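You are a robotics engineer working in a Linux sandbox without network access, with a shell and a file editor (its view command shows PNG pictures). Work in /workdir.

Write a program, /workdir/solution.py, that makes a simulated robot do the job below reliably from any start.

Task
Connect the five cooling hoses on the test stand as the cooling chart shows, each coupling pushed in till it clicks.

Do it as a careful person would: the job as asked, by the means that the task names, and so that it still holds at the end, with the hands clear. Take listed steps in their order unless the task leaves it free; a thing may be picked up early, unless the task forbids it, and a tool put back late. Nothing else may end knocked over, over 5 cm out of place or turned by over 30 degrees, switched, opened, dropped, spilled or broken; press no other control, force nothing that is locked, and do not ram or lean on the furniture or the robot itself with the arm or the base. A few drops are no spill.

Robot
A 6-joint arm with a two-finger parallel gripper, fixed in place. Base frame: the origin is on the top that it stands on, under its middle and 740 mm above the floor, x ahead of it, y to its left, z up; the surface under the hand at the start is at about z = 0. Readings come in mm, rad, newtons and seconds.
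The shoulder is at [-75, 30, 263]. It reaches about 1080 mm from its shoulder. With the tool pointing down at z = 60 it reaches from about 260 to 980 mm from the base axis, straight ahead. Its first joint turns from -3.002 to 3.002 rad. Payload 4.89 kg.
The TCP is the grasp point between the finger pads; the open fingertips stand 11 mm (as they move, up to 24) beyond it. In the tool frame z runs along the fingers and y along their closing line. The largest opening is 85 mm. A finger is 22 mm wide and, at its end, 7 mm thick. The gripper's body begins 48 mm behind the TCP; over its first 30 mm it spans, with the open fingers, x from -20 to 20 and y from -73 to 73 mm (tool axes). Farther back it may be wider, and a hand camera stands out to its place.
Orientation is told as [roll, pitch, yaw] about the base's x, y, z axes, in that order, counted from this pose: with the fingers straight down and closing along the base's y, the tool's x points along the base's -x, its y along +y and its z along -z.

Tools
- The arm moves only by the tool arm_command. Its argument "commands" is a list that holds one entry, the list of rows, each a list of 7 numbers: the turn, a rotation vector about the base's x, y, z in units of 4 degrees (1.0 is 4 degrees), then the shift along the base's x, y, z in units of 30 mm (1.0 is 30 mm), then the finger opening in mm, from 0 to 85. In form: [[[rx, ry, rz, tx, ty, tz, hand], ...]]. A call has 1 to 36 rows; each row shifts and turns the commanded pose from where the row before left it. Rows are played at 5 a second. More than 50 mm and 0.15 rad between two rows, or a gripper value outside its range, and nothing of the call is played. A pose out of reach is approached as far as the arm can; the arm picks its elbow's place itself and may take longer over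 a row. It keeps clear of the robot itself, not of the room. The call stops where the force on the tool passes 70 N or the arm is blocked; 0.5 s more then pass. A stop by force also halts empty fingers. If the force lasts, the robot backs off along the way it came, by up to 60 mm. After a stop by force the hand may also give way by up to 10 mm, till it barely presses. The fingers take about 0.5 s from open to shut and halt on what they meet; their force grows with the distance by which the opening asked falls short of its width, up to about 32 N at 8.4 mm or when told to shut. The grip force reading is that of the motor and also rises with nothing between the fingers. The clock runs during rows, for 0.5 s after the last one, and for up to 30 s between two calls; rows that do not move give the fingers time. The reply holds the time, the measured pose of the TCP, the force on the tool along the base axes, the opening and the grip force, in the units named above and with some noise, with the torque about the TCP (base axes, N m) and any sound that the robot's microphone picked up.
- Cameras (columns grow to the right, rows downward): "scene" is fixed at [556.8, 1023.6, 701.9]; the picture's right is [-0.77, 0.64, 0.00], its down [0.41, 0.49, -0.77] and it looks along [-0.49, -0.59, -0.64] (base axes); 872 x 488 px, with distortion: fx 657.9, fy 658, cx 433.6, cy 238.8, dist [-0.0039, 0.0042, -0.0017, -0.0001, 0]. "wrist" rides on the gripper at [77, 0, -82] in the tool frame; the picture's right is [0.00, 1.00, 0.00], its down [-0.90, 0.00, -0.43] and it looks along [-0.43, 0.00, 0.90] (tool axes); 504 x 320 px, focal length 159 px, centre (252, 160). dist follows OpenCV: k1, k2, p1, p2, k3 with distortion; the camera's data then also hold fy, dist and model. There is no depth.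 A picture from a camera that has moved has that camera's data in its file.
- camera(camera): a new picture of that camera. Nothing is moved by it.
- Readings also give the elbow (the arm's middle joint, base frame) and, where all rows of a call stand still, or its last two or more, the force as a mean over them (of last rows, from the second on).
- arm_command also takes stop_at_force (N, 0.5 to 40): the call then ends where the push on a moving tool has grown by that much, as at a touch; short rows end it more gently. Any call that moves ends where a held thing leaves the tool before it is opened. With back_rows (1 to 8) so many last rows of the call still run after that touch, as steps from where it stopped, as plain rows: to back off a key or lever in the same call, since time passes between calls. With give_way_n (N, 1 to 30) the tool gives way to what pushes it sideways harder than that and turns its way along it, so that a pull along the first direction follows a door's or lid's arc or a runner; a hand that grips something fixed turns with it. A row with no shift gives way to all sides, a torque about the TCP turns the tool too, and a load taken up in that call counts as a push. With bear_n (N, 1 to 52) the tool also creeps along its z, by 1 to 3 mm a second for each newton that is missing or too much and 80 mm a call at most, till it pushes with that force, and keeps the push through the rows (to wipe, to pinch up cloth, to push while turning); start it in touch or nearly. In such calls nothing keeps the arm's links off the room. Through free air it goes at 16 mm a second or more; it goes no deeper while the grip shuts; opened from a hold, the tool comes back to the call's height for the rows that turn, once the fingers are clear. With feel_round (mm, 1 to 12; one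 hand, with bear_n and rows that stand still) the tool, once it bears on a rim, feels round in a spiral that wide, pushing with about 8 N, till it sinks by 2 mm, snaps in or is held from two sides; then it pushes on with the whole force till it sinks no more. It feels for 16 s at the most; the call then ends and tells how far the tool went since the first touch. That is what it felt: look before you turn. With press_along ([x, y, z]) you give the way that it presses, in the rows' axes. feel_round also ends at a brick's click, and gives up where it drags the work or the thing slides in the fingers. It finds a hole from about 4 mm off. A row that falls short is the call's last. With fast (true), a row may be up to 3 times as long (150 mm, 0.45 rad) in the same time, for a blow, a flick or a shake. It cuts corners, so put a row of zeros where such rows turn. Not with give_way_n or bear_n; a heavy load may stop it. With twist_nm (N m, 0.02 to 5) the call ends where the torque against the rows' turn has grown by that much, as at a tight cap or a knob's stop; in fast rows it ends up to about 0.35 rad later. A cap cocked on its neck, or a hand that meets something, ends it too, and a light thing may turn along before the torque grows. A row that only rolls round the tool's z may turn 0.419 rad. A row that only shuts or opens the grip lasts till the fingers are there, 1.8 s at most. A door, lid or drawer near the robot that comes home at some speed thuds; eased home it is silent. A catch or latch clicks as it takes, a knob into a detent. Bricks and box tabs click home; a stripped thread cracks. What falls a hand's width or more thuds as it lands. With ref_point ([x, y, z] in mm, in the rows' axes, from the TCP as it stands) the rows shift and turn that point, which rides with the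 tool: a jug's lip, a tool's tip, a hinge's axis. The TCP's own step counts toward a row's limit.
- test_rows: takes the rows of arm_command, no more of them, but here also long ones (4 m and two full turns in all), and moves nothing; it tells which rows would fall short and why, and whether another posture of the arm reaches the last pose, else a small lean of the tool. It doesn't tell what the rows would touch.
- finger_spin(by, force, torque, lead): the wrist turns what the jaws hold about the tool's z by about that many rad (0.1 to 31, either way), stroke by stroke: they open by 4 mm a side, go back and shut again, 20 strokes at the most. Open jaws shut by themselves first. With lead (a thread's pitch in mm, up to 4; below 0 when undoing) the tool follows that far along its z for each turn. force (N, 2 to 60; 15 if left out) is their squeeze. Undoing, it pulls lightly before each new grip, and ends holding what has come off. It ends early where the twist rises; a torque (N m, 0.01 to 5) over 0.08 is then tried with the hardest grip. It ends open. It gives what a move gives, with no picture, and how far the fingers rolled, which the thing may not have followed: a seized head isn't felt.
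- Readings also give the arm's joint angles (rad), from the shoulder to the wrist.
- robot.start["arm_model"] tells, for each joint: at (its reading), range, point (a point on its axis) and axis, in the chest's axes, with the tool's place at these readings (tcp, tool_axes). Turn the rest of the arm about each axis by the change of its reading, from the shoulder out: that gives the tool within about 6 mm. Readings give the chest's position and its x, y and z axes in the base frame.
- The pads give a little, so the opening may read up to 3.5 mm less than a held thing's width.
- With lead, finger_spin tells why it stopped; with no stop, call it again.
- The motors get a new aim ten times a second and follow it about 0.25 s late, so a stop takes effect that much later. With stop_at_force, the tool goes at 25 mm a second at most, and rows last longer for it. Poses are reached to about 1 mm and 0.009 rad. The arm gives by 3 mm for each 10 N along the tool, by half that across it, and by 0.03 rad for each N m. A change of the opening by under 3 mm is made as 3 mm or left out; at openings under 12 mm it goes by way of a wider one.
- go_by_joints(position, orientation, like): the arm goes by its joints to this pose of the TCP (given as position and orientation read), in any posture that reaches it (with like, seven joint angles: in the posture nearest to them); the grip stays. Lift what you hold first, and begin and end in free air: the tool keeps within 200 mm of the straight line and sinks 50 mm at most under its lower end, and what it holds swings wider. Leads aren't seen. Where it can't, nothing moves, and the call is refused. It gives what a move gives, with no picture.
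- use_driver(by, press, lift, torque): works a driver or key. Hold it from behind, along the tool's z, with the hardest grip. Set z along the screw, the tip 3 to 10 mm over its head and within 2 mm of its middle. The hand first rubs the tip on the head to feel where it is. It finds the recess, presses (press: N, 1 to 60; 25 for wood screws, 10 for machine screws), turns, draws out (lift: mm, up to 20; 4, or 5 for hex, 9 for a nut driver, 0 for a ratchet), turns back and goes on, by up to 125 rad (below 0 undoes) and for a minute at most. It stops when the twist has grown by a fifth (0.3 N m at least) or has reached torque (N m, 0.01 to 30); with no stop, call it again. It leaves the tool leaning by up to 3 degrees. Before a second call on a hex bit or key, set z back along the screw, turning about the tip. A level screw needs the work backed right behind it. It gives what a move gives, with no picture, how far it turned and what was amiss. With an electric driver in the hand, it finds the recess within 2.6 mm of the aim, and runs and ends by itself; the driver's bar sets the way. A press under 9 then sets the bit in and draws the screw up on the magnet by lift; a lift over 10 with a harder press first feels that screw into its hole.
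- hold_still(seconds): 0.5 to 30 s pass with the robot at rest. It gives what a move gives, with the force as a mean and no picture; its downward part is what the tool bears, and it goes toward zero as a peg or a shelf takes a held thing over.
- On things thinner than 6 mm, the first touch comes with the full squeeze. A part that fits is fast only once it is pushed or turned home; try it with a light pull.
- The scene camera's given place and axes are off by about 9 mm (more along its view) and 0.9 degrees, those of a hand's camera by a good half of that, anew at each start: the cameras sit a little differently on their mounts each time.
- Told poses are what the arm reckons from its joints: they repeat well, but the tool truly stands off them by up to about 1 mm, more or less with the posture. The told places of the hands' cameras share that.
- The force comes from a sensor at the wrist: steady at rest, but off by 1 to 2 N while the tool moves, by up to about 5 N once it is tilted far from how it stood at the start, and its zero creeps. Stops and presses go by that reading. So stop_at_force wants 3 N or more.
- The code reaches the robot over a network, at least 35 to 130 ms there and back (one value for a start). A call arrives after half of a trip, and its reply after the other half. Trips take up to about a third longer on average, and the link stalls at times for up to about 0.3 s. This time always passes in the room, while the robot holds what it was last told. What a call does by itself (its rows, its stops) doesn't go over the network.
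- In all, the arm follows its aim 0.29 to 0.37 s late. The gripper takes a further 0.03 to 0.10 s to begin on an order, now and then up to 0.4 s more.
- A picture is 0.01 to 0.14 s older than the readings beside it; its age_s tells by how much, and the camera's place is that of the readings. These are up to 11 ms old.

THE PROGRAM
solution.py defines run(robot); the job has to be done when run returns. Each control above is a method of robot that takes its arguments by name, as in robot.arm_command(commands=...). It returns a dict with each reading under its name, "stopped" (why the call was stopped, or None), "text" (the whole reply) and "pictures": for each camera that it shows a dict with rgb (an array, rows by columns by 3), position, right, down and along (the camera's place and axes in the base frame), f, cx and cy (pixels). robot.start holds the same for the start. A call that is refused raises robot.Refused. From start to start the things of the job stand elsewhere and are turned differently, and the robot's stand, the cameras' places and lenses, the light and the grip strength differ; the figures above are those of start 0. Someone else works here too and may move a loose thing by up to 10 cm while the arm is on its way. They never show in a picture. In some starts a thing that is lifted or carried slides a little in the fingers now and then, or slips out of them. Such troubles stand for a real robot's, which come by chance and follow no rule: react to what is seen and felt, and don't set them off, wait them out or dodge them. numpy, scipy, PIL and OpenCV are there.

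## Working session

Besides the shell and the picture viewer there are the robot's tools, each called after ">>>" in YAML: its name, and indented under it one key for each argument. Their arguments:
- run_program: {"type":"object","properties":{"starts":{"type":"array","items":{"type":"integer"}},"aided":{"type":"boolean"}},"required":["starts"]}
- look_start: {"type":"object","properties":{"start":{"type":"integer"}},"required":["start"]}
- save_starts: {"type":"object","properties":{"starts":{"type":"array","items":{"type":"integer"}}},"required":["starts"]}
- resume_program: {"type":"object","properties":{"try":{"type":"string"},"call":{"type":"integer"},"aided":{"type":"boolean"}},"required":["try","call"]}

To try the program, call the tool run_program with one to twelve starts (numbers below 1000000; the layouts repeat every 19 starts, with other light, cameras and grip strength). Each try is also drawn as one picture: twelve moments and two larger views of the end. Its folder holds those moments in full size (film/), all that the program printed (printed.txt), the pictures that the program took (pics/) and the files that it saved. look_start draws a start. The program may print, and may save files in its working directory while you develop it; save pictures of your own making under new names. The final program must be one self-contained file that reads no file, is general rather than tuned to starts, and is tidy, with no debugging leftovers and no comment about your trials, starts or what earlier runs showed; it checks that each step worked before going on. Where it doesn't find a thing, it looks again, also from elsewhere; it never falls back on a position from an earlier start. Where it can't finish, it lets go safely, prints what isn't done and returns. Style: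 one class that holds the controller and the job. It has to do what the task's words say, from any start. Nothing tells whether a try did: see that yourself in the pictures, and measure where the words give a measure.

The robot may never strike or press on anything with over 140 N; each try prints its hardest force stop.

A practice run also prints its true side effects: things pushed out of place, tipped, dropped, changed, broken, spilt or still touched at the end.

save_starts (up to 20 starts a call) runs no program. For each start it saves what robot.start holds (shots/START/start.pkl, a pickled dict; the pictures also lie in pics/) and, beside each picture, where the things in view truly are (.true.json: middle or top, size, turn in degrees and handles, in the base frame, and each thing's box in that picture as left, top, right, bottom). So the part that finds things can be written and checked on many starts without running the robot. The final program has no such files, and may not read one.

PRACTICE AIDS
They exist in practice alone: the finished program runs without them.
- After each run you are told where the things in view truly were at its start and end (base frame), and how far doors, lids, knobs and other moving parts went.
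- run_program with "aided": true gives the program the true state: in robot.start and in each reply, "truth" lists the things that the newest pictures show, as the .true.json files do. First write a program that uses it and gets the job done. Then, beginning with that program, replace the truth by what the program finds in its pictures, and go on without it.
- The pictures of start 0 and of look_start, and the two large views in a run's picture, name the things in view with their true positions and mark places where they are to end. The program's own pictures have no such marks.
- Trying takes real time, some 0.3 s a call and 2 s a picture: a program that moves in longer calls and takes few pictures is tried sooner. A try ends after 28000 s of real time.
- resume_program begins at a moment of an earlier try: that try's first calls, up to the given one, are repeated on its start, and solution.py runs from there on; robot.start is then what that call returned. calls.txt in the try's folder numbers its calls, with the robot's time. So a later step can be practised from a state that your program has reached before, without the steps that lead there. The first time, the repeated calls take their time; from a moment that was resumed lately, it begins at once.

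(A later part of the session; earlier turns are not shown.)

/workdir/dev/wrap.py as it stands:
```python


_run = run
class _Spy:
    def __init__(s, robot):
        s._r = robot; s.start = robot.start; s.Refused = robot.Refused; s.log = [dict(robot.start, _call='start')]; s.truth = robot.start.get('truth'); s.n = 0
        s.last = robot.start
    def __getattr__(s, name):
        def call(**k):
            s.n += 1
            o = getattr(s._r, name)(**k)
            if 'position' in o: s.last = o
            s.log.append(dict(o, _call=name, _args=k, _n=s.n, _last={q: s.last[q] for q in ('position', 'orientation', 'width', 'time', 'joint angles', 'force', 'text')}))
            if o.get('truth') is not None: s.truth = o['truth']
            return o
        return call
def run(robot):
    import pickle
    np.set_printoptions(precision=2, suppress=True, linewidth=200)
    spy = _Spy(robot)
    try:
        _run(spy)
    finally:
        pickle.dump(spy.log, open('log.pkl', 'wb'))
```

```bash
cd /workdir && ls && cat build.sh && cat src/00_head.py src/10_arm.py
```

```text
build.sh
dev
pics
runs
shots
solution.py
src
start0
v
#!/bin/bash
cd /workdir
cat src/*.py > dev/core.py
if [ "$1" = final ]; then grep -v '#DBG' dev/core.py > solution.py; else cat dev/core.py dev/wrap.py > solution.py; fi
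python3 -m py_compile solution.py && rm -rf __pycache__
"""Plugs the five cooling hoses into the test stand as its chart shows.

Lengths are in mm and angles in rad. A pose is a pair (position, rotation) of the TCP in the base frame. The stand
frame has s along the row of ports, t across it toward the chart and z up; its origin lies under the first port.
"""
from types import SimpleNamespace as Record

import cv2
import numpy as np
from scipy import ndimage, optimize, sparse, spatial
from scipy.spatial.transform import Rotation

UP = np.array([0.0, 0.0, 1.0])
TOOL_DOWN = np.diag([-1.0, 1.0, -1.0])
WIDE = 85.0

# The stand: five blocks with two upright ports each, on a plate. Boxes are (s0, s1, t0, t1, z0, z1).
PORT_S = np.array([94.0 * (k // 2) + 42.0 * (k % 2) for k in range(10)])
PORT_Z = 45.5
PORT_NAMES = ("UPPER OUT", "UPPER IN", "LOWER IN", "LOWER OUT", "WATER FLOW", "WATER RETURN",
              "INVERTER IN", "INVERTER OUT", "METER IN", "METER OUT")
BLOCK_RGB = ((170, 80, 45), (170, 80, 45), (165, 125, 45), (60, 64, 62), (160, 160, 160))
STAND_BOXES = ([(-36, 454, -60, 50, 0, 10)] + [(s - 21, s + 63, -33, 25, 10, 45) for s in PORT_S[::2]]
               + [(12, 30, 25, 45, 10, 62), (106, 124, 25, 45, 10, 62), (182, 236, 25, 46, 18, 34),
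                  (265, 341, 25, 43, 10, 43)])

# The chart: a leaning board whose diagram has one coloured dot for each port, in the order of the stand.
CHART_SIZE = (420.0, 300.0)
CHART_LEAN = np.radians(60)
CHART_DOTS = np.column_stack([(PORT_S - PORT_S.mean()) * 0.857, np.full(10, 181.0)])
CHART_KEYS = np.array([(-178.0, v) for v in (110, 88, 66, 44, 21)])

# The robot's own mounting plate, column and camera post, as boxes in the base frame.
MOUNT_BOXES = ((-120, 150, -215, 125, 70, 100), (-15, 135, -75, 75, 100, 330), (-110, -55, -195, -140, 100, 700))

# A coupling along its axis, from the middle of its sleeve toward its tip: (from, to, radius).
SLEEVE, NUT, STEM = (-9.0, 9.0, 7.5), (9.0, 23.0, 8.2), (23.0, 36.0, 3.5)
HOSE_RADIUS = 3.6
HOSE_LENGTH = {"blue": 324.0, "yellow": 274.0, "green": 324.0, "white": 254.0, "red": 324.0}
COLOURS = tuple(HOSE_LENGTH)


def unit(v):
    v = np.asarray(v, float)
    return v / np.maximum(np.linalg.norm(v, axis=-1, keepdims=True), 1e-9)


def turn(vector):
    return Rotation.from_rotvec(vector).as_matrix()


def turn_between(a, b):
    return Rotation.from_matrix(b @ a.T).as_rotvec()


def axes(z, x):
    """The rotation whose z axis is z and whose x axis is as near to x as can be."""
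    z = unit(z)
    x = unit(x - z * np.dot(x, z))
    return np.column_stack([x, np.cross(z, x), z])


def heading(azimuth, elevation=0.0):
    return np.array([np.cos(azimuth) * np.cos(elevation), np.sin(azimuth) * np.cos(elevation), np.sin(elevation)])


def ramp(value, low, high):
    return np.clip((value - low) / (high - low), 0.0, 1.0)


def lattice(*ranges):
    return np.stack(np.meshgrid(*ranges, indexing="ij"), -1).reshape(-1, len(ranges))


def box_skin(box, pitch):
    """Points on the top and the sides of a box."""
    low, high = np.array(box[::2], float), np.array(box[1::2], float)
    points = lattice(*[np.linspace(a, b, int(np.ceil((b - a) / pitch)) + 1) for a, b in zip(low, high)])
    return points[(points == high).any(1) | (points[:, :2] == low[:2]).any(1)]


def balls(points, radius):
    return np.column_stack([points, np.broadcast_to(radius, len(points))])


class Setback(Exception):
    """A step did not work out; it may be tried again."""


class HoseJob:
    """The arm's controller and the job of connecting the hoses."""

    def __init__(self, robot):
        self.robot = robot
        self.heard = ""
        self.note(robot.start)
        self.aim = (self.position, self.rotation)
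        self.opening = WIDE
        self.measure_arm(robot.start["arm_model"])
        self.lens_fault = np.zeros(6)
        self.balance = np.ones(3)
        self.stand = None
        self.chart = None
        self.circuit = {}
        self.plugged = {}
        self.held = None
        self.fixtures = np.zeros((0, 4))
        self.update_fixtures()

    # ---------------------------------------------------------------- the arm

    def note(self, reply):
        self.position = np.array(reply["position"], float)
        self.rotation = Rotation.from_euler("xyz", reply["orientation"]).as_matrix() @ TOOL_DOWN
        self.joints = np.delete(np.array(reply["joint angles"], float), 2)
        self.force = np.array(reply["force"], float)
        self.width = float(reply["width"])
        self.heard += "".join(line for line in reply["text"].splitlines() if line.startswith("heard"))

    def measure_arm(self, model):
        point, axis = np.array(model["point"], float), np.array(model["axis"], float)
        left = axis[1]
        reach = abs(np.dot(np.array(model["tcp"]) - point[5], axis[6]))
        centre = np.array(model["tcp"]) - axis[6] * reach
        self.arm = Record(
            shoulder=point[0] + np.array(self.robot.start["chest position"], float),
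            side=np.dot(centre - point[0], left),
            upper=np.linalg.norm(np.cross(point[3] - point[1], left)),
            fore=np.linalg.norm(np.cross(point[4] - point[3], left)),
            wrist=abs(np.dot(centre - point[4], axis[5])),
            hand=reach,
            limits=np.delete(np.array(model["range"], float), 2, axis=0))

    def solve(self, pose):
        """The joint angles for a pose and balls that cover wrist and forearm, or None if it is out of reach."""
        position, rotation = pose
        arm, tool = self.arm, rotation[:, 2]
        centre = position - arm.hand * tool
        offset = centre - arm.shoulder
        radius = np.hypot(offset[0], offset[1])
        if radius < arm.side + 40:
            return None
        pan = np.arctan2(offset[1], offset[0]) - np.arcsin(arm.side / radius)
        out, left = heading(pan), heading(pan + np.pi / 2)
        bend = np.arccos(np.clip(tool @ left, -1, 1))
        pitch = np.arctan2(-tool @ out, -tool[2])
        link = np.sin(pitch) * UP - np.cos(pitch) * out
        wrist = centre + arm.wrist * link
        ahead, above = (wrist - arm.shoulder) @ out, wrist[2] - arm.shoulder[2]
        cosine = (ahead ** 2 + above ** 2 - arm.upper ** 2 - arm.fore ** 2) / (2 * arm.upper * arm.fore)
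        if abs(cosine) > 0.97 or np.sin(bend) < 0.2:
            return None
        elbow = np.arccos(cosine)
        lift = np.arctan2(ahead, above) - np.arctan2(arm.fore * np.sin(elbow), arm.upper + arm.fore * cosine)
        roll = np.arctan2(np.cross(link, rotation[:, 0]) @ tool, link @ rotation[:, 0])
        joints = np.array([pan, lift, elbow, (lift + elbow - pitch + 1.3) % (2 * np.pi) - 1.3, bend, roll])
        if (joints < arm.limits[:, 0] + 0.06).any() or (joints > arm.limits[:, 1] - 0.06).any():
            return None
        root = wrist - arm.side * left
        knee = arm.shoulder + arm.upper * (np.cos(lift) * UP + np.sin(lift) * out)
        chain = [np.linspace(centre - 25 * link, wrist, 4), np.linspace(wrist, root - 25 * left, 4),
                 np.linspace(root, knee, 8)]
        return joints, balls(np.vstack(chain), 50.0)

    @staticmethod
    def rotation_at(joints):
        pan, lift, elbow, nod, bend, roll = joints
        return (turn(UP * pan) @ turn([0, lift + elbow - nod, 0]) @ turn([np.pi / 2 - bend, 0, 0])
                @ turn(-UP * roll) @ TOOL_DOWN)

    @staticmethod
    def hand_boxes(opening):
        """The y > 0 half of the hand as boxes (x0, x1, y0, y1, z0, z1) in the tool frame; the pad comes first."""
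        y = opening / 2
        z = -77.5 + np.sqrt(57.5 ** 2 - (y - 5.7) ** 2)
        boxes = [(-11, 11, y, y + 7, z + 6, z + 44), (-7.5, 7.5, y + 6, y + 13.5, z, z + 37.5),
                 (-13.5, 13.5, y + 1, y + 14, z - 6, z + 7), (-13.5, 13.5, y + 7, y + 31, z - 13, z + 1),
                 (-20, 20, 0, 42, -105, -50), (-37, 37, 0, 37, -280, -85), (-55, -30, 0, 17, -121, -84),
                 (62, 97, 0, 22, -118, -83), (30, 70, 0, 15, -125, -97)]
        for a, b in np.linspace((y + 25.5, z - 6.5), (58 + opening / 18, -63 - opening / 3.6), 4)[1:]:
            boxes.append((-15, 15, a - 11, a + 6, b - 7, b + 9))
        for a, b in np.linspace((y + 7.5, z), (13.2, -77.5), 4)[1:3]:
            boxes.append((-19.5, 19.5, a - 7, a + 7, b - 10, b + 10))
        return np.array(boxes, float)

    def gap(self, pose, boxes, obstacles):
        """The least distance from the hand to any of these balls; below zero they overlap."""
        local = (obstacles[:, :3] - pose[0]) @ pose[1]
        local[:, 1] = np.abs(local[:, 1])
        reach = obstacles[:, 3] + 25
        near = ((local > boxes[:, ::2].min(0) - reach[:, None]) & (local < boxes[:, 1::2].max(0) + reach[:, None]))
        near = near.all(1)
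        if not near.any():
            return 25.0
        local = local[near, None]
        out = np.maximum(boxes[:, ::2] - local, local - boxes[:, 1::2])
        distance = np.linalg.norm(np.maximum(out, 0), axis=2) + np.minimum(out.max(2), 0)
        return min(25.0, (distance.min(1) - obstacles[near, 3]).min())

    @staticmethod
    def heights(pose, boxes):
        """How high the lowest corner of each of the hand's boxes is over the table."""
        x, y, z = pose[1][2]
        return (pose[0][2] + np.minimum(x * boxes[:, 0], x * boxes[:, 1]) - abs(y) * boxes[:, 3]
                + np.minimum(z * boxes[:, 4], z * boxes[:, 5]))

    def passable(self, poses, margin=8.0, floor=25.0, obstacles=None):
        """Whether the arm can follow these poses in one posture with room to spare."""
        obstacles = self.obstacles() if obstacles is None else obstacles
        boxes, before = self.hand_boxes(self.opening if self.held is None else 16.0), None
        for pose in poses:
            posture = self.solve(pose)
            if posture is None or (before is not None and np.abs(posture[0] - before).max() > 0.6):
                return False
            before, links = posture
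            if self.heights(pose, boxes).min() < floor or links[:, 2].min() < 65:
                return False
            low = links[links[:, 2] < 330]
            if len(low) and (spatial.distance.cdist(low[:, :3], obstacles[:, :3]) - obstacles[:, 3]).min() < 50:
                return False
            if self.gap(pose, boxes, obstacles) < margin:
                return False
        return True

    @staticmethod
    def line(start, end, step=40.0, angle=0.13, about=(0, 0, 0)):
        """Poses from start to end, along which the tool's point `about` goes straight."""
        swing = turn_between(start[1], end[1])
        a, b = start[0] + start[1] @ about, end[0] + end[1] @ about
        count = int(np.ceil(max(np.linalg.norm(b - a) / step, np.linalg.norm(swing) / angle, 1e-3)))
        rotations = [turn(swing * k / count) @ start[1] for k in range(1, count + 1)]
        return [(a + (b - a) * k / count - r @ about, r) for k, r in enumerate(rotations, 1)]

    def polyline(self, poses, **options):
        return [pose for a, b in zip(poses, poses[1:]) for pose in self.line(a, b, **options)]

    def swing(self, start, end):
        """Poses along a straight line, turned the way that the joints take, so that none passes its limit."""
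        a, b = self.solve(start), self.solve(end)
        if a is None or b is None:
            return self.line(start, end)
        count = int(np.ceil(max(np.linalg.norm(end[0] - start[0]) / 40, np.abs(b[0] - a[0]).max() / 0.12, 1)))
        shares = np.arange(1, count + 1) / count
        return [(start[0] + (end[0] - start[0]) * k, self.rotation_at(a[0] + (b[0] - a[0]) * k)) for k in shares]

    def rows(self, poses):
        rows, before = [], self.aim
        for pose in self.polyline([self.aim] + list(poses), step=48.0, angle=0.145):
            rows.append([*np.degrees(turn_between(before[1], pose[1])) / 4, *(pose[0] - before[0]) / 30, self.opening])
            before = pose
        return [[float(value) for value in row] for row in rows]

    def reachable(self, poses):
        """Asks the robot's own controller whether it would follow these poses."""
        every = int(np.ceil(len(poses) / 34))
        rows, before = [], self.aim
        for pose in poses[::-1][::every][::-1]:
            rows.append([*np.degrees(turn_between(before[1], pose[1])) / 4, *(pose[0] - before[0]) / 30, self.opening])
            before = pose
        try:
            reply = self.robot.test_rows(commands=[[[float(value) for value in row] for row in rows]])
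        except self.robot.Refused:
            return False
        return "every row is in reach" in reply["text"]

    def play(self, poses, **options):
        """Moves through the poses; returns why the arm stopped early, or None."""
        rows = self.rows(poses)
        while rows:
            reply = self.robot.arm_command(commands=[rows[:36]], **options)
            rows = rows[36:]
            self.note(reply)
            if reply["stopped"]:
                self.aim = (self.position, self.rotation)
                return reply["stopped"]
        self.aim = poses[-1]
        return None

    def move(self, poses, **options):
        """Moves through free air, and fails if the arm is stopped or falls short."""
        stopped = self.play(poses, **options)
        slip, twist = self.position - self.aim[0], turn_between(self.aim[1], self.rotation)
        if stopped or np.linalg.norm(slip) > 4 or np.linalg.norm(twist) > 0.04:
            self.aim = (self.position, self.rotation)
            raise Setback(f"a move ended early ({stopped or 'it fell short'})")
        self.aim = (self.aim[0] + 0.3 * slip, turn(0.3 * twist) @ self.aim[1])

    def set_opening(self, opening):
        self.opening = float(opening)
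        self.play([self.aim])

    def route(self, goal):
        """A clear way for the hand from here to a pose, or None."""
        if not self.passable([goal]):
            return None
        start = self.aim
        for height in (0, 220, 300, 380, 460):
            for back in (0, 60):
                leave = (start[0] - back * start[1][:, 2], start[1])
                enter = (goal[0] - back * goal[1][:, 2], goal[1])
                first, last = [(p + UP * max(0.0, height - p[2]), r) for p, r in (leave, enter)]
                poses = (self.polyline([start, leave, first]) + self.swing(first, last)
                         + self.polyline([last, enter, goal]))
                poses = [b for a, b in zip([start] + poses, poses) if self.apart(a, b)] or [goal]
                if self.passable(poses) and self.reachable(poses):
                    return poses
        return None

    @staticmethod
    def apart(a, b):
        return np.linalg.norm(a[0] - b[0]) > 0.05 or np.abs(a[1] - b[1]).max() > 1e-3

    def travel(self, goal):
        poses = self.route(goal)
        if poses is None:
            raise Setback("found no clear way for the hand")
        self.move(poses)

    # ---------------------------------------------------------------- what is in the way

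    def world(self, points):
        """From the stand frame to the base frame."""
        return np.asarray(points, float) @ self.stand.rotation.T + self.stand.origin

    def on_stand(self, points):
        return (np.asarray(points, float) - self.stand.origin) @ self.stand.rotation

    def port(self, number):
        return self.world([PORT_S[number], 0, self.stand.top])

    def update_fixtures(self):
        parts = [balls(box_skin(box, 18), 14.0) for box in MOUNT_BOXES]
        self.mount = np.vstack(parts)
        parts = []
        if self.stand is not None:
            parts += [balls(self.world(box_skin(box, 6)), 0.0) for box in STAND_BOXES]
        if self.chart is not None:
            width, height = CHART_SIZE
            face = lattice(np.linspace(-width / 2, width / 2, 36), np.linspace(0, height, 26))
            parts.append(balls(self.chart_points(self.chart, face), 7.0 + face[:, 1] / 40))
        self.fixtures = np.vstack(parts + [self.mount])

    def obstacles(self):
        return self.fixtures
```

```bash
cd /workdir && cat src/20_see.py src/90_job.py dev/wrap.py dev/u.py dev/t1.py; ls runs
```

```text
    # ---------------------------------------------------------------- pictures

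    def make_view(self, picture, wrist=True):
        rgb = np.asarray(picture["rgb"])
        told = np.column_stack([picture["right"], picture["down"], picture["along"]]).astype(float)
        view = Record(rgb=rgb, wrist=wrist, told=(np.array(picture["position"], float), told), focal=picture["f"],
                      centre=np.array([picture["cx"], picture["cy"]], float) - 0.5, maps=None,
                      tool=(self.position, self.rotation), free=np.ones(rgb.shape[:2], np.float32))
        self.place_camera(view, self.lens_fault if wrist else np.zeros(6))
        if wrist:
            self.mask_hand(view)
        return view

    @staticmethod
    def place_camera(view, fault):
        view.position = view.told[0] + view.told[1] @ fault[:3]
        view.rotation = view.told[1] @ turn(fault[3:])

    def mask_hand(self, view):
        boxes = self.hand_boxes(self.width)
        for box in boxes[boxes[:, 5] > -80]:
            corners = lattice(box[:2], box[2:4], np.maximum(box[4:], -75))
            for side in (1, -1):
                pixels, _ = self.project(view, corners * (1, side, 1) @ self.rotation.T + self.position)
                cv2.fillConvexPoly(view.free, cv2.convexHull(np.round(pixels).astype(np.int32)), 0.0)

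    def snap(self, camera="wrist"):
        return self.make_view(self.robot.camera(camera=camera)["pictures"][camera], camera == "wrist")

    @staticmethod
    def project(view, points):
        local = (points - view.position) @ view.rotation
        depth = local[..., 2]
        pixels = local[..., :2] / np.maximum(depth, 1.0)[..., None] * view.focal + view.centre
        return np.clip(pixels, -5000, 5000), depth

    def sample(self, view, image, points):
        """The values of an image where these points appear; zero outside it."""
        pixels = self.project(view, points)[0].astype(np.float32)
        flat = pixels.reshape(-1, 2)
        padded = np.vstack([flat, np.zeros((-len(flat) % 256, 2), np.float32)]).reshape(-1, 256, 2)
        values = cv2.remap(image, padded, None, cv2.INTER_LINEAR, borderMode=cv2.BORDER_CONSTANT)
        return values.reshape((-1,) + image.shape[2:])[:len(flat)].reshape(pixels.shape[:-1] + image.shape[2:])

    def camera_pose(self, target, azimuth, elevation, distance, above=0.15):
        """The tool pose that shows a point from a direction; azimuth 0 is the stand's front.

        The point appears `above` rad over the picture's middle, clear of the fingers.
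        """
        place, axes_on_tool = self.camera_on_tool
        azimuth += self.stand.yaw - np.pi / 2
        along = -heading(azimuth, elevation + above)
        camera = axes(along, heading(azimuth + np.pi / 2))
        rotation = camera @ axes_on_tool.T
        return target + distance * heading(azimuth, elevation) - rotation @ place, rotation

    def look(self, target, choices):
        """Takes a picture of a point from the first of these (azimuth, elevation, distance) that the arm can take."""
        for azimuth, elevation, distance in choices:
            poses = self.route(self.camera_pose(target, np.radians(azimuth), np.radians(elevation), distance))
            if poses is not None:
                self.move(poses + poses[-1:])
                return self.snap()
        return None

    # ---------------------------------------------------------------- finding the stand

    @staticmethod
    def tones(rgb):
        """Redness, yellowness and lightness, none of which changes its pattern with the exposure."""
        r, g, b = np.moveaxis(np.log(rgb.astype(np.float32) + 12), -1, 0)
        return np.stack([1.5 * (r - g), g - b, 0.6 * g], -1)

    def stand_pattern(self, pitch):
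        s, t = np.meshgrid(np.arange(-21, 439, 1.0), np.arange(-33, 25, 1.0))
        rgb = np.full(s.shape + (3,), 70.0, np.float32)
        for block, colour in enumerate(BLOCK_RGB):
            rgb[np.abs(s - 94 * block - 21) < 42] = colour
        across = np.abs(s[..., None] - PORT_S).min(-1)
        rgb[(across < 18.5) & (np.abs(t + 24.5) < 6.5)] = 190
        rgb[np.hypot(across, t) < 9] = 130
        rgb[np.hypot(across, t) < 4] = 30
        return self.tones(cv2.resize(rgb, None, fx=1 / pitch, fy=1 / pitch, interpolation=cv2.INTER_AREA))

    def match_stand(self, view, middle, span, yaws, pitch):
        """Slides the pattern of the blocks over a top view; returns the best likeness and the stand's pose."""
        pattern, image = self.stand_pattern(pitch), self.tones(cv2.GaussianBlur(view.rgb, (0, 0), 0.8))
        s, t = np.arange(-span - 230, span + 230, pitch), np.arange(-span - 30, span + 30, pitch)
        plane = np.stack(np.broadcast_arrays(s[None], t[:, None], 0.0), -1)
        best = (-1.0, None)
        for yaw in yaws:
            rotation = turn(UP * yaw)
            points = plane @ rotation.T + (middle[0], middle[1], PORT_Z)
            pixels = self.project(view, points)[0].astype(np.float32)
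            top = cv2.remap(image, pixels, None, cv2.INTER_LINEAR, borderMode=cv2.BORDER_REPLICATE)
            likeness = cv2.matchTemplate(top, pattern, cv2.TM_CCOEFF_NORMED)
            _, score, _, (column, row) = cv2.minMaxLoc(likeness)
            if score > best[0]:
                corner = points[row, column] * (1, 1, 0)
                best = (score, self.stand_at(corner + rotation @ (21.5 - pitch / 2, 33.5 - pitch / 2, 0), yaw))
        return best

    @staticmethod
    def stand_at(origin, yaw, top=PORT_Z):
        return Record(origin=np.array([origin[0], origin[1], 0.0]), yaw=yaw, rotation=turn(UP * yaw), top=top)

    def spot_stand(self, view):
        """Takes the stand's pose from a picture that shows most of it; tells whether it did."""
        ahead = view.position + view.rotation[:, 2] * min(view.position[2] / max(-view.rotation[2, 2], 0.05), 1000)
        score, stand = self.match_stand(view, ahead, 480, np.radians(np.arange(0, 360, 3)), 5.0)
        middle = stand.origin + stand.rotation[:, 0] * PORT_S.mean()
        score, stand = self.match_stand(view, middle, 30, stand.yaw + np.radians(np.arange(-3, 3.1, 0.5)), 2.0)
        self.score = score
        if score < 0.5:
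            return False
        self.stand = stand
        self.update_fixtures()
        return True

    def find_port(self, view, centre, span):
        """The pixel of the dark bore in its bright ring near a port's supposed place, or None."""
        steps = np.arange(-span - 8, span + 8.01, 0.5)
        points = centre + np.stack(np.broadcast_arrays(steps[None], steps[:, None], 0.0), -1)
        if np.linalg.norm(centre - view.position) > 300 or self.sample(view, view.free, points).min() < 0.99:
            return None
        patch = self.sample(view, view.rgb.min(2).astype(np.float32), points)
        radius = np.hypot(*np.meshgrid(np.arange(-8, 8.01, 0.5), np.arange(-8, 8.01, 0.5))).astype(np.float32)
        likeness = cv2.matchTemplate(patch, ramp(radius, 3.5, 5.5), cv2.TM_CCOEFF_NORMED, mask=(radius <= 8) * np.float32(1))
        likeness = cv2.resize(np.nan_to_num(likeness, posinf=0, neginf=0), None, fx=5, fy=5, interpolation=cv2.INTER_CUBIC)
        _, score, _, spot = cv2.minMaxLoc(likeness)
        offset = (np.array(spot) - 2) / 10 - span
        return self.project(view, centre + np.append(offset, 0))[0] if score > 0.7 else None

    def calibrate(self, views):
        """Solves for the stand's pose and the hand camera's true seat from the ports in several pictures."""
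        def adopt(values):
            self.stand, self.lens_fault = self.stand_at(values[:2], values[2], values[3]), values[4:]
            for view in views:
                self.place_camera(view, self.lens_fault)

        def misses(values):
            adopt(values)
            ports = [self.port(number) for number in range(10)]
            pixels = [self.project(view, ports[number])[0] - pixel for view, number, pixel in sightings]
            return np.concatenate(pixels + [(values[3:] - (PORT_Z, 0, 0, 0, 0, 0, 0)) / (0.6, 20, 20, 20, 0.03, 0.03, 0.03)])

        values = np.array([*self.stand.origin[:2], self.stand.yaw, self.stand.top, *self.lens_fault])
        for span in (14, 5, 3):
            sightings = [(view, number, self.find_port(view, self.port(number), span))
                         for view in views for number in range(10)]
            sightings = [sighting for sighting in sightings if sighting[2] is not None]
            if len(sightings) < 16:
                return False
            fit = optimize.least_squares(misses, values, loss="soft_l1", f_scale=0.5, x_scale="jac")
            values = fit.x
            adopt(values)
        self.update_fixtures()
        self.cal = (len(sightings), np.median(np.abs(fit.fun)))
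        return np.median(np.abs(fit.fun)) < 0.5

    # ---------------------------------------------------------------- the chart

    @staticmethod
    def chart_points(places, spots):
        """Where spots (across, up) of the chart's face are when the middle of its foot is at (x, y, yaw)."""
        places = np.asarray(places, float)[..., None, :]
        across, back = spots[:, 0], spots[:, 1] * np.cos(CHART_LEAN)
        cosine, sine = np.cos(places[..., 2]), np.sin(places[..., 2])
        x, y = places[..., 0] + across * cosine - back * sine, places[..., 1] + across * sine + back * cosine
        return np.stack(np.broadcast_arrays(x, y, 4 + spots[:, 1] * np.sin(CHART_LEAN)), -1)

    def spot_chart(self, view):
        """Finds the chart as a pale board with colour where its keys and dots are; tells whether it did."""
        rgb = view.rgb.astype(np.float32) * self.balance
        pale = np.log(rgb.min(2) + 12)
        vivid = ramp(1 - (rgb.min(2) + 8) / (rgb.max(2) + 8), 0.35, 0.6) * ramp(rgb.max(2), 25, 60)
        half, height = CHART_SIZE[0] / 2, CHART_SIZE[1]
        rim = np.array([(u, v, 0, side) for u in np.linspace(-190, 190, 8) for v, side in ((0, -1), (height, 1))]
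                       + [(side * half, v, side, 0) for v in np.linspace(20, 280, 6) for side in (-1, 1)])
        marks = np.vstack([CHART_KEYS, CHART_DOTS])

        def likeness(places, blur):
            sigma = max(blur * view.focal / np.linalg.norm(view.position - self.world([209, 300, 130])), 0.4)
            maps = cv2.GaussianBlur(np.dstack([pale, vivid]), (0, 0), sigma)
            inside, outside = [self.chart_points(places, rim[:, :2] + rim[:, 2:] * side * (3 + blur)) for side in (-1, 1)]
            seen = self.sample(view, view.free, inside) * self.sample(view, view.free, outside) > 0.99
            edge = self.sample(view, maps, inside)[..., 0] - self.sample(view, maps, outside)[..., 0]
            colour = self.sample(view, maps, self.chart_points(places, marks))[..., 1]
            return (np.clip(edge / 0.25, -1, 1) * seen).mean(-1) + colour.mean(-1)

        spots = lattice(np.arange(-50, 470, 10), np.arange(90, 400, 10), np.radians(np.arange(-45, 46, 4)))
        places = np.column_stack([self.world(spots * (1, 1, 0))[:, :2], spots[:, 2] + self.stand.yaw])
        for blur, step in ((6, 4.0), (3, 1.5), (1, 0.5)):
            place = places[np.argmax(likeness(places, blur))]
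            places = place + lattice(*[np.arange(-4, 5)] * 3) * (step, step, step / 200)
        scores = likeness(places, 1)
        self.score = scores.max()
        if scores.max() < 0.8:
            return False
        self.chart = places[np.argmax(scores)]
        self.update_fixtures()
        return True

    def read_chart(self, view):
        """Reads each port's colour off the diagram; tells whether that gave two ports for each hose."""
        patch = lattice([-2.5, 0, 2.5], [-2.5, 0, 2.5])
        rgb = view.rgb.astype(np.float32)
        paper = self.chart_points(self.chart, lattice(np.linspace(-180, 180, 25), np.linspace(10, 290, 25)))
        paper = self.sample(view, rgb, paper)
        paper = paper[(paper.min(1) > np.median(paper.min(1))) & (paper.max(1) < 250)]
        paper = np.median(paper, axis=0) if len(paper) > 20 else np.ones(3)
        names = []
        for dot in CHART_DOTS:
            points = self.chart_points(self.chart, dot + patch)
            r, g, b = np.log(np.median(self.sample(view, rgb, points), axis=0) / paper + 1e-3)
            if self.sample(view, view.free, points).min() < 0.99:
                return False
            leads = {"blue": b - g, "green": g - max(r, b), "red": r - g - 0.2, "yellow": min(r, g) - b, "white": 0.22}
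            names.append(max(leads, key=leads.get))
        self.names = names
        if any(names.count(colour) != 2 for colour in COLOURS):
            return False
        self.circuit = {colour: [port for port, name in enumerate(names) if name == colour] for colour in COLOURS}
        return True

    # ---------------------------------------------------------------- the job

    def survey(self):
        start = self.robot.start["pictures"]
        wrist = self.make_view(start["wrist"])
        self.camera_on_tool = (self.rotation.T @ (wrist.position - self.position), self.rotation.T @ wrist.rotation)
        scene = self.make_view(start["scene"], False)
        print(self.spot_stand(scene), self.score, self.stand.origin, self.stand.yaw)
        print(self.spot_chart(scene), self.score, self.chart)
        self.move(self.line(self.aim, (self.position + UP * max(0, 360 - self.position[2]), self.rotation)))
        view = self.look(self.world([209, 20, PORT_Z]), [(0, 60, 330), (0, 70, 380)])
        print(self.spot_stand(view), self.score, self.stand.origin, self.stand.yaw)
        views = []
        for s, azimuth, elevation in ((330, -45, 60), (330, 0, 80), (90, 0, 80), (90, 45, 60), (150, 80, 80), (330, 80, 80), (260, 10, 50)):
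            views.append(self.look(self.world([s, 0, PORT_Z]), [(azimuth, elevation, 180), (azimuth / 2, elevation, 200)]))
        print([v is None for v in views])
        print(self.calibrate([v for v in views if v]), self.cal, self.stand.origin, self.stand.yaw, self.stand.top, self.lens_fault)
        view = self.look(self.chart_points(self.chart, np.array([[0, 130.0]]))[0], [(0, 35, 380), (0, 45, 420)])
        print(self.spot_chart(view), self.score, self.chart)
        print(self.read_chart(view), self.circuit)
        for t, azimuth, elevation, distance in ((110, 0, 80, 280), (-130, 0, 85, 280), (-130, 0, 55, 280)):
            self.look(self.world([209, t, 0]), [(azimuth, elevation, distance)])
        for s, t, azimuth, elevation, distance in ((40, -130, 40, 60, 170), (380, -130, 0, 60, 170), (380, 100, 30, 75, 190), (60, 100, 60, 75, 190)):
            self.look(self.world([s, t, 0]), [(azimuth, elevation, distance)])


def run(robot):
    HoseJob(robot).survey()


_run = run
class _Spy:
    def __init__(s, robot):
        s._r = robot; s.start = robot.start; s.Refused = robot.Refused; s.log = [dict(robot.start, _call='start')]; s.truth = robot.start.get('truth'); s.n = 0
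        s.last = robot.start
    def __getattr__(s, name):
        def call(**k):
            s.n += 1
            o = getattr(s._r, name)(**k)
            if 'position' in o: s.last = o
            s.log.append(dict(o, _call=name, _args=k, _n=s.n, _last={q: s.last[q] for q in ('position', 'orientation', 'width', 'time', 'joint angles', 'force', 'text')}))
            if o.get('truth') is not None: s.truth = o['truth']
            return o
        return call
def run(robot):
    import pickle
    np.set_printoptions(precision=2, suppress=True, linewidth=200)
    spy = _Spy(robot)
    try:
        _run(spy)
    finally:
        pickle.dump(spy.log, open('log.pkl', 'wb'))
import pickle,cv2,numpy as np,json,glob,os
from scipy.spatial.transform import Rotation as Rot
def load(run):
    d=sorted(glob.glob(f'/workdir/runs/{int(run):03d}_*'))[0]
    return pickle.load(open(d+'/log.pkl','rb'))
def pics(L,c): return [dict(o['pictures'][c],_p=o.get('_p'),_R=o.get('_R'),truth=o.get('truth')) for o in L if c in o.get('pictures',{})]
def camR(p): return np.column_stack([p['right'],p['down'],p['along']])
def ray(p,u,v):
    d=camR(p)@np.array([(u-p['cx'])/p['f'],(v-p['cy'])/p['f'],1]); return d/np.linalg.norm(d)
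def proj(p,X):
    q=(np.asarray(X,float)-p['position'])@camR(p); return np.stack([q[...,0]/q[...,2]*p['f']+p['cx'],q[...,1]/q[...,2]*p['f']+p['cy']],-1)
def onz(p,u,v,z):
    d=ray(p,u,v); return p['position']+d*(z-p['position'][2])/d[2]
def tri(ps,uvs):
    A=np.zeros((3,3));b=np.zeros(3)
    for p,uv in zip(ps,uvs):
        d=ray(p,*uv);M=np.eye(3)-np.outer(d,d);A+=M;b+=M@p['position']
    return np.linalg.solve(A,b)
def sheet(ims,cols,path,scale=1,labels=None):
    ims=[cv2.resize(np.ascontiguousarray(i[...,::-1]),None,fx=scale,fy=scale,interpolation=cv2.INTER_CUBIC if scale>1 else cv2.INTER_AREA) for i in ims]
    h=max(i.shape[0] for i in ims);w=max(i.shape[1] for i in ims)
    rows=(len(ims)+cols-1)//cols
    out=np.zeros((h*rows,w*cols,3),np.uint8)
    for k,i in enumerate(ims):
        cv2.putText(i,str(labels[k] if labels else k),(4,18),0,0.6,(255,0,255),2)
        out[k//cols*h:k//cols*h+i.shape[0],k%cols*w:k%cols*w+i.shape[1]]=i
    cv2.imwrite(path,out)
import sys,time; sys.path.insert(0,'/workdir/dev')
from core import *
import pickle
np.set_printoptions(precision=2, suppress=True, linewidth=200)
for i in range(19):
    st=pickle.load(open(f'/workdir/shots/{i}/start.pkl','rb'))
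    j=HoseJob(Record(start=st)); t=time.time()
    q=j.solve(j.aim)[0]
    sc=j.make_view(st['pictures']['scene'],False)
    a=j.spot_stand(sc); sa=j.score; t1=time.time()-t; b=j.spot_chart(sc)
    print(i,abs(q-j.joints).max().round(3),abs(j.rotation_at(q)-j.rotation).max().round(4),a,round(sa,2),j.stand.origin,round(np.degrees(j.stand.yaw),1),b,round(j.score,2),j.on_stand([*j.chart[:2],0]) if b else '',np.degrees(j.chart[2]-j.stand.yaw).round() if b else '',b and j.read_chart(sc),round(t1,1),round(time.time()-t,1))
002_start5
003_start5
004_start5
005_start5
006_start8
```

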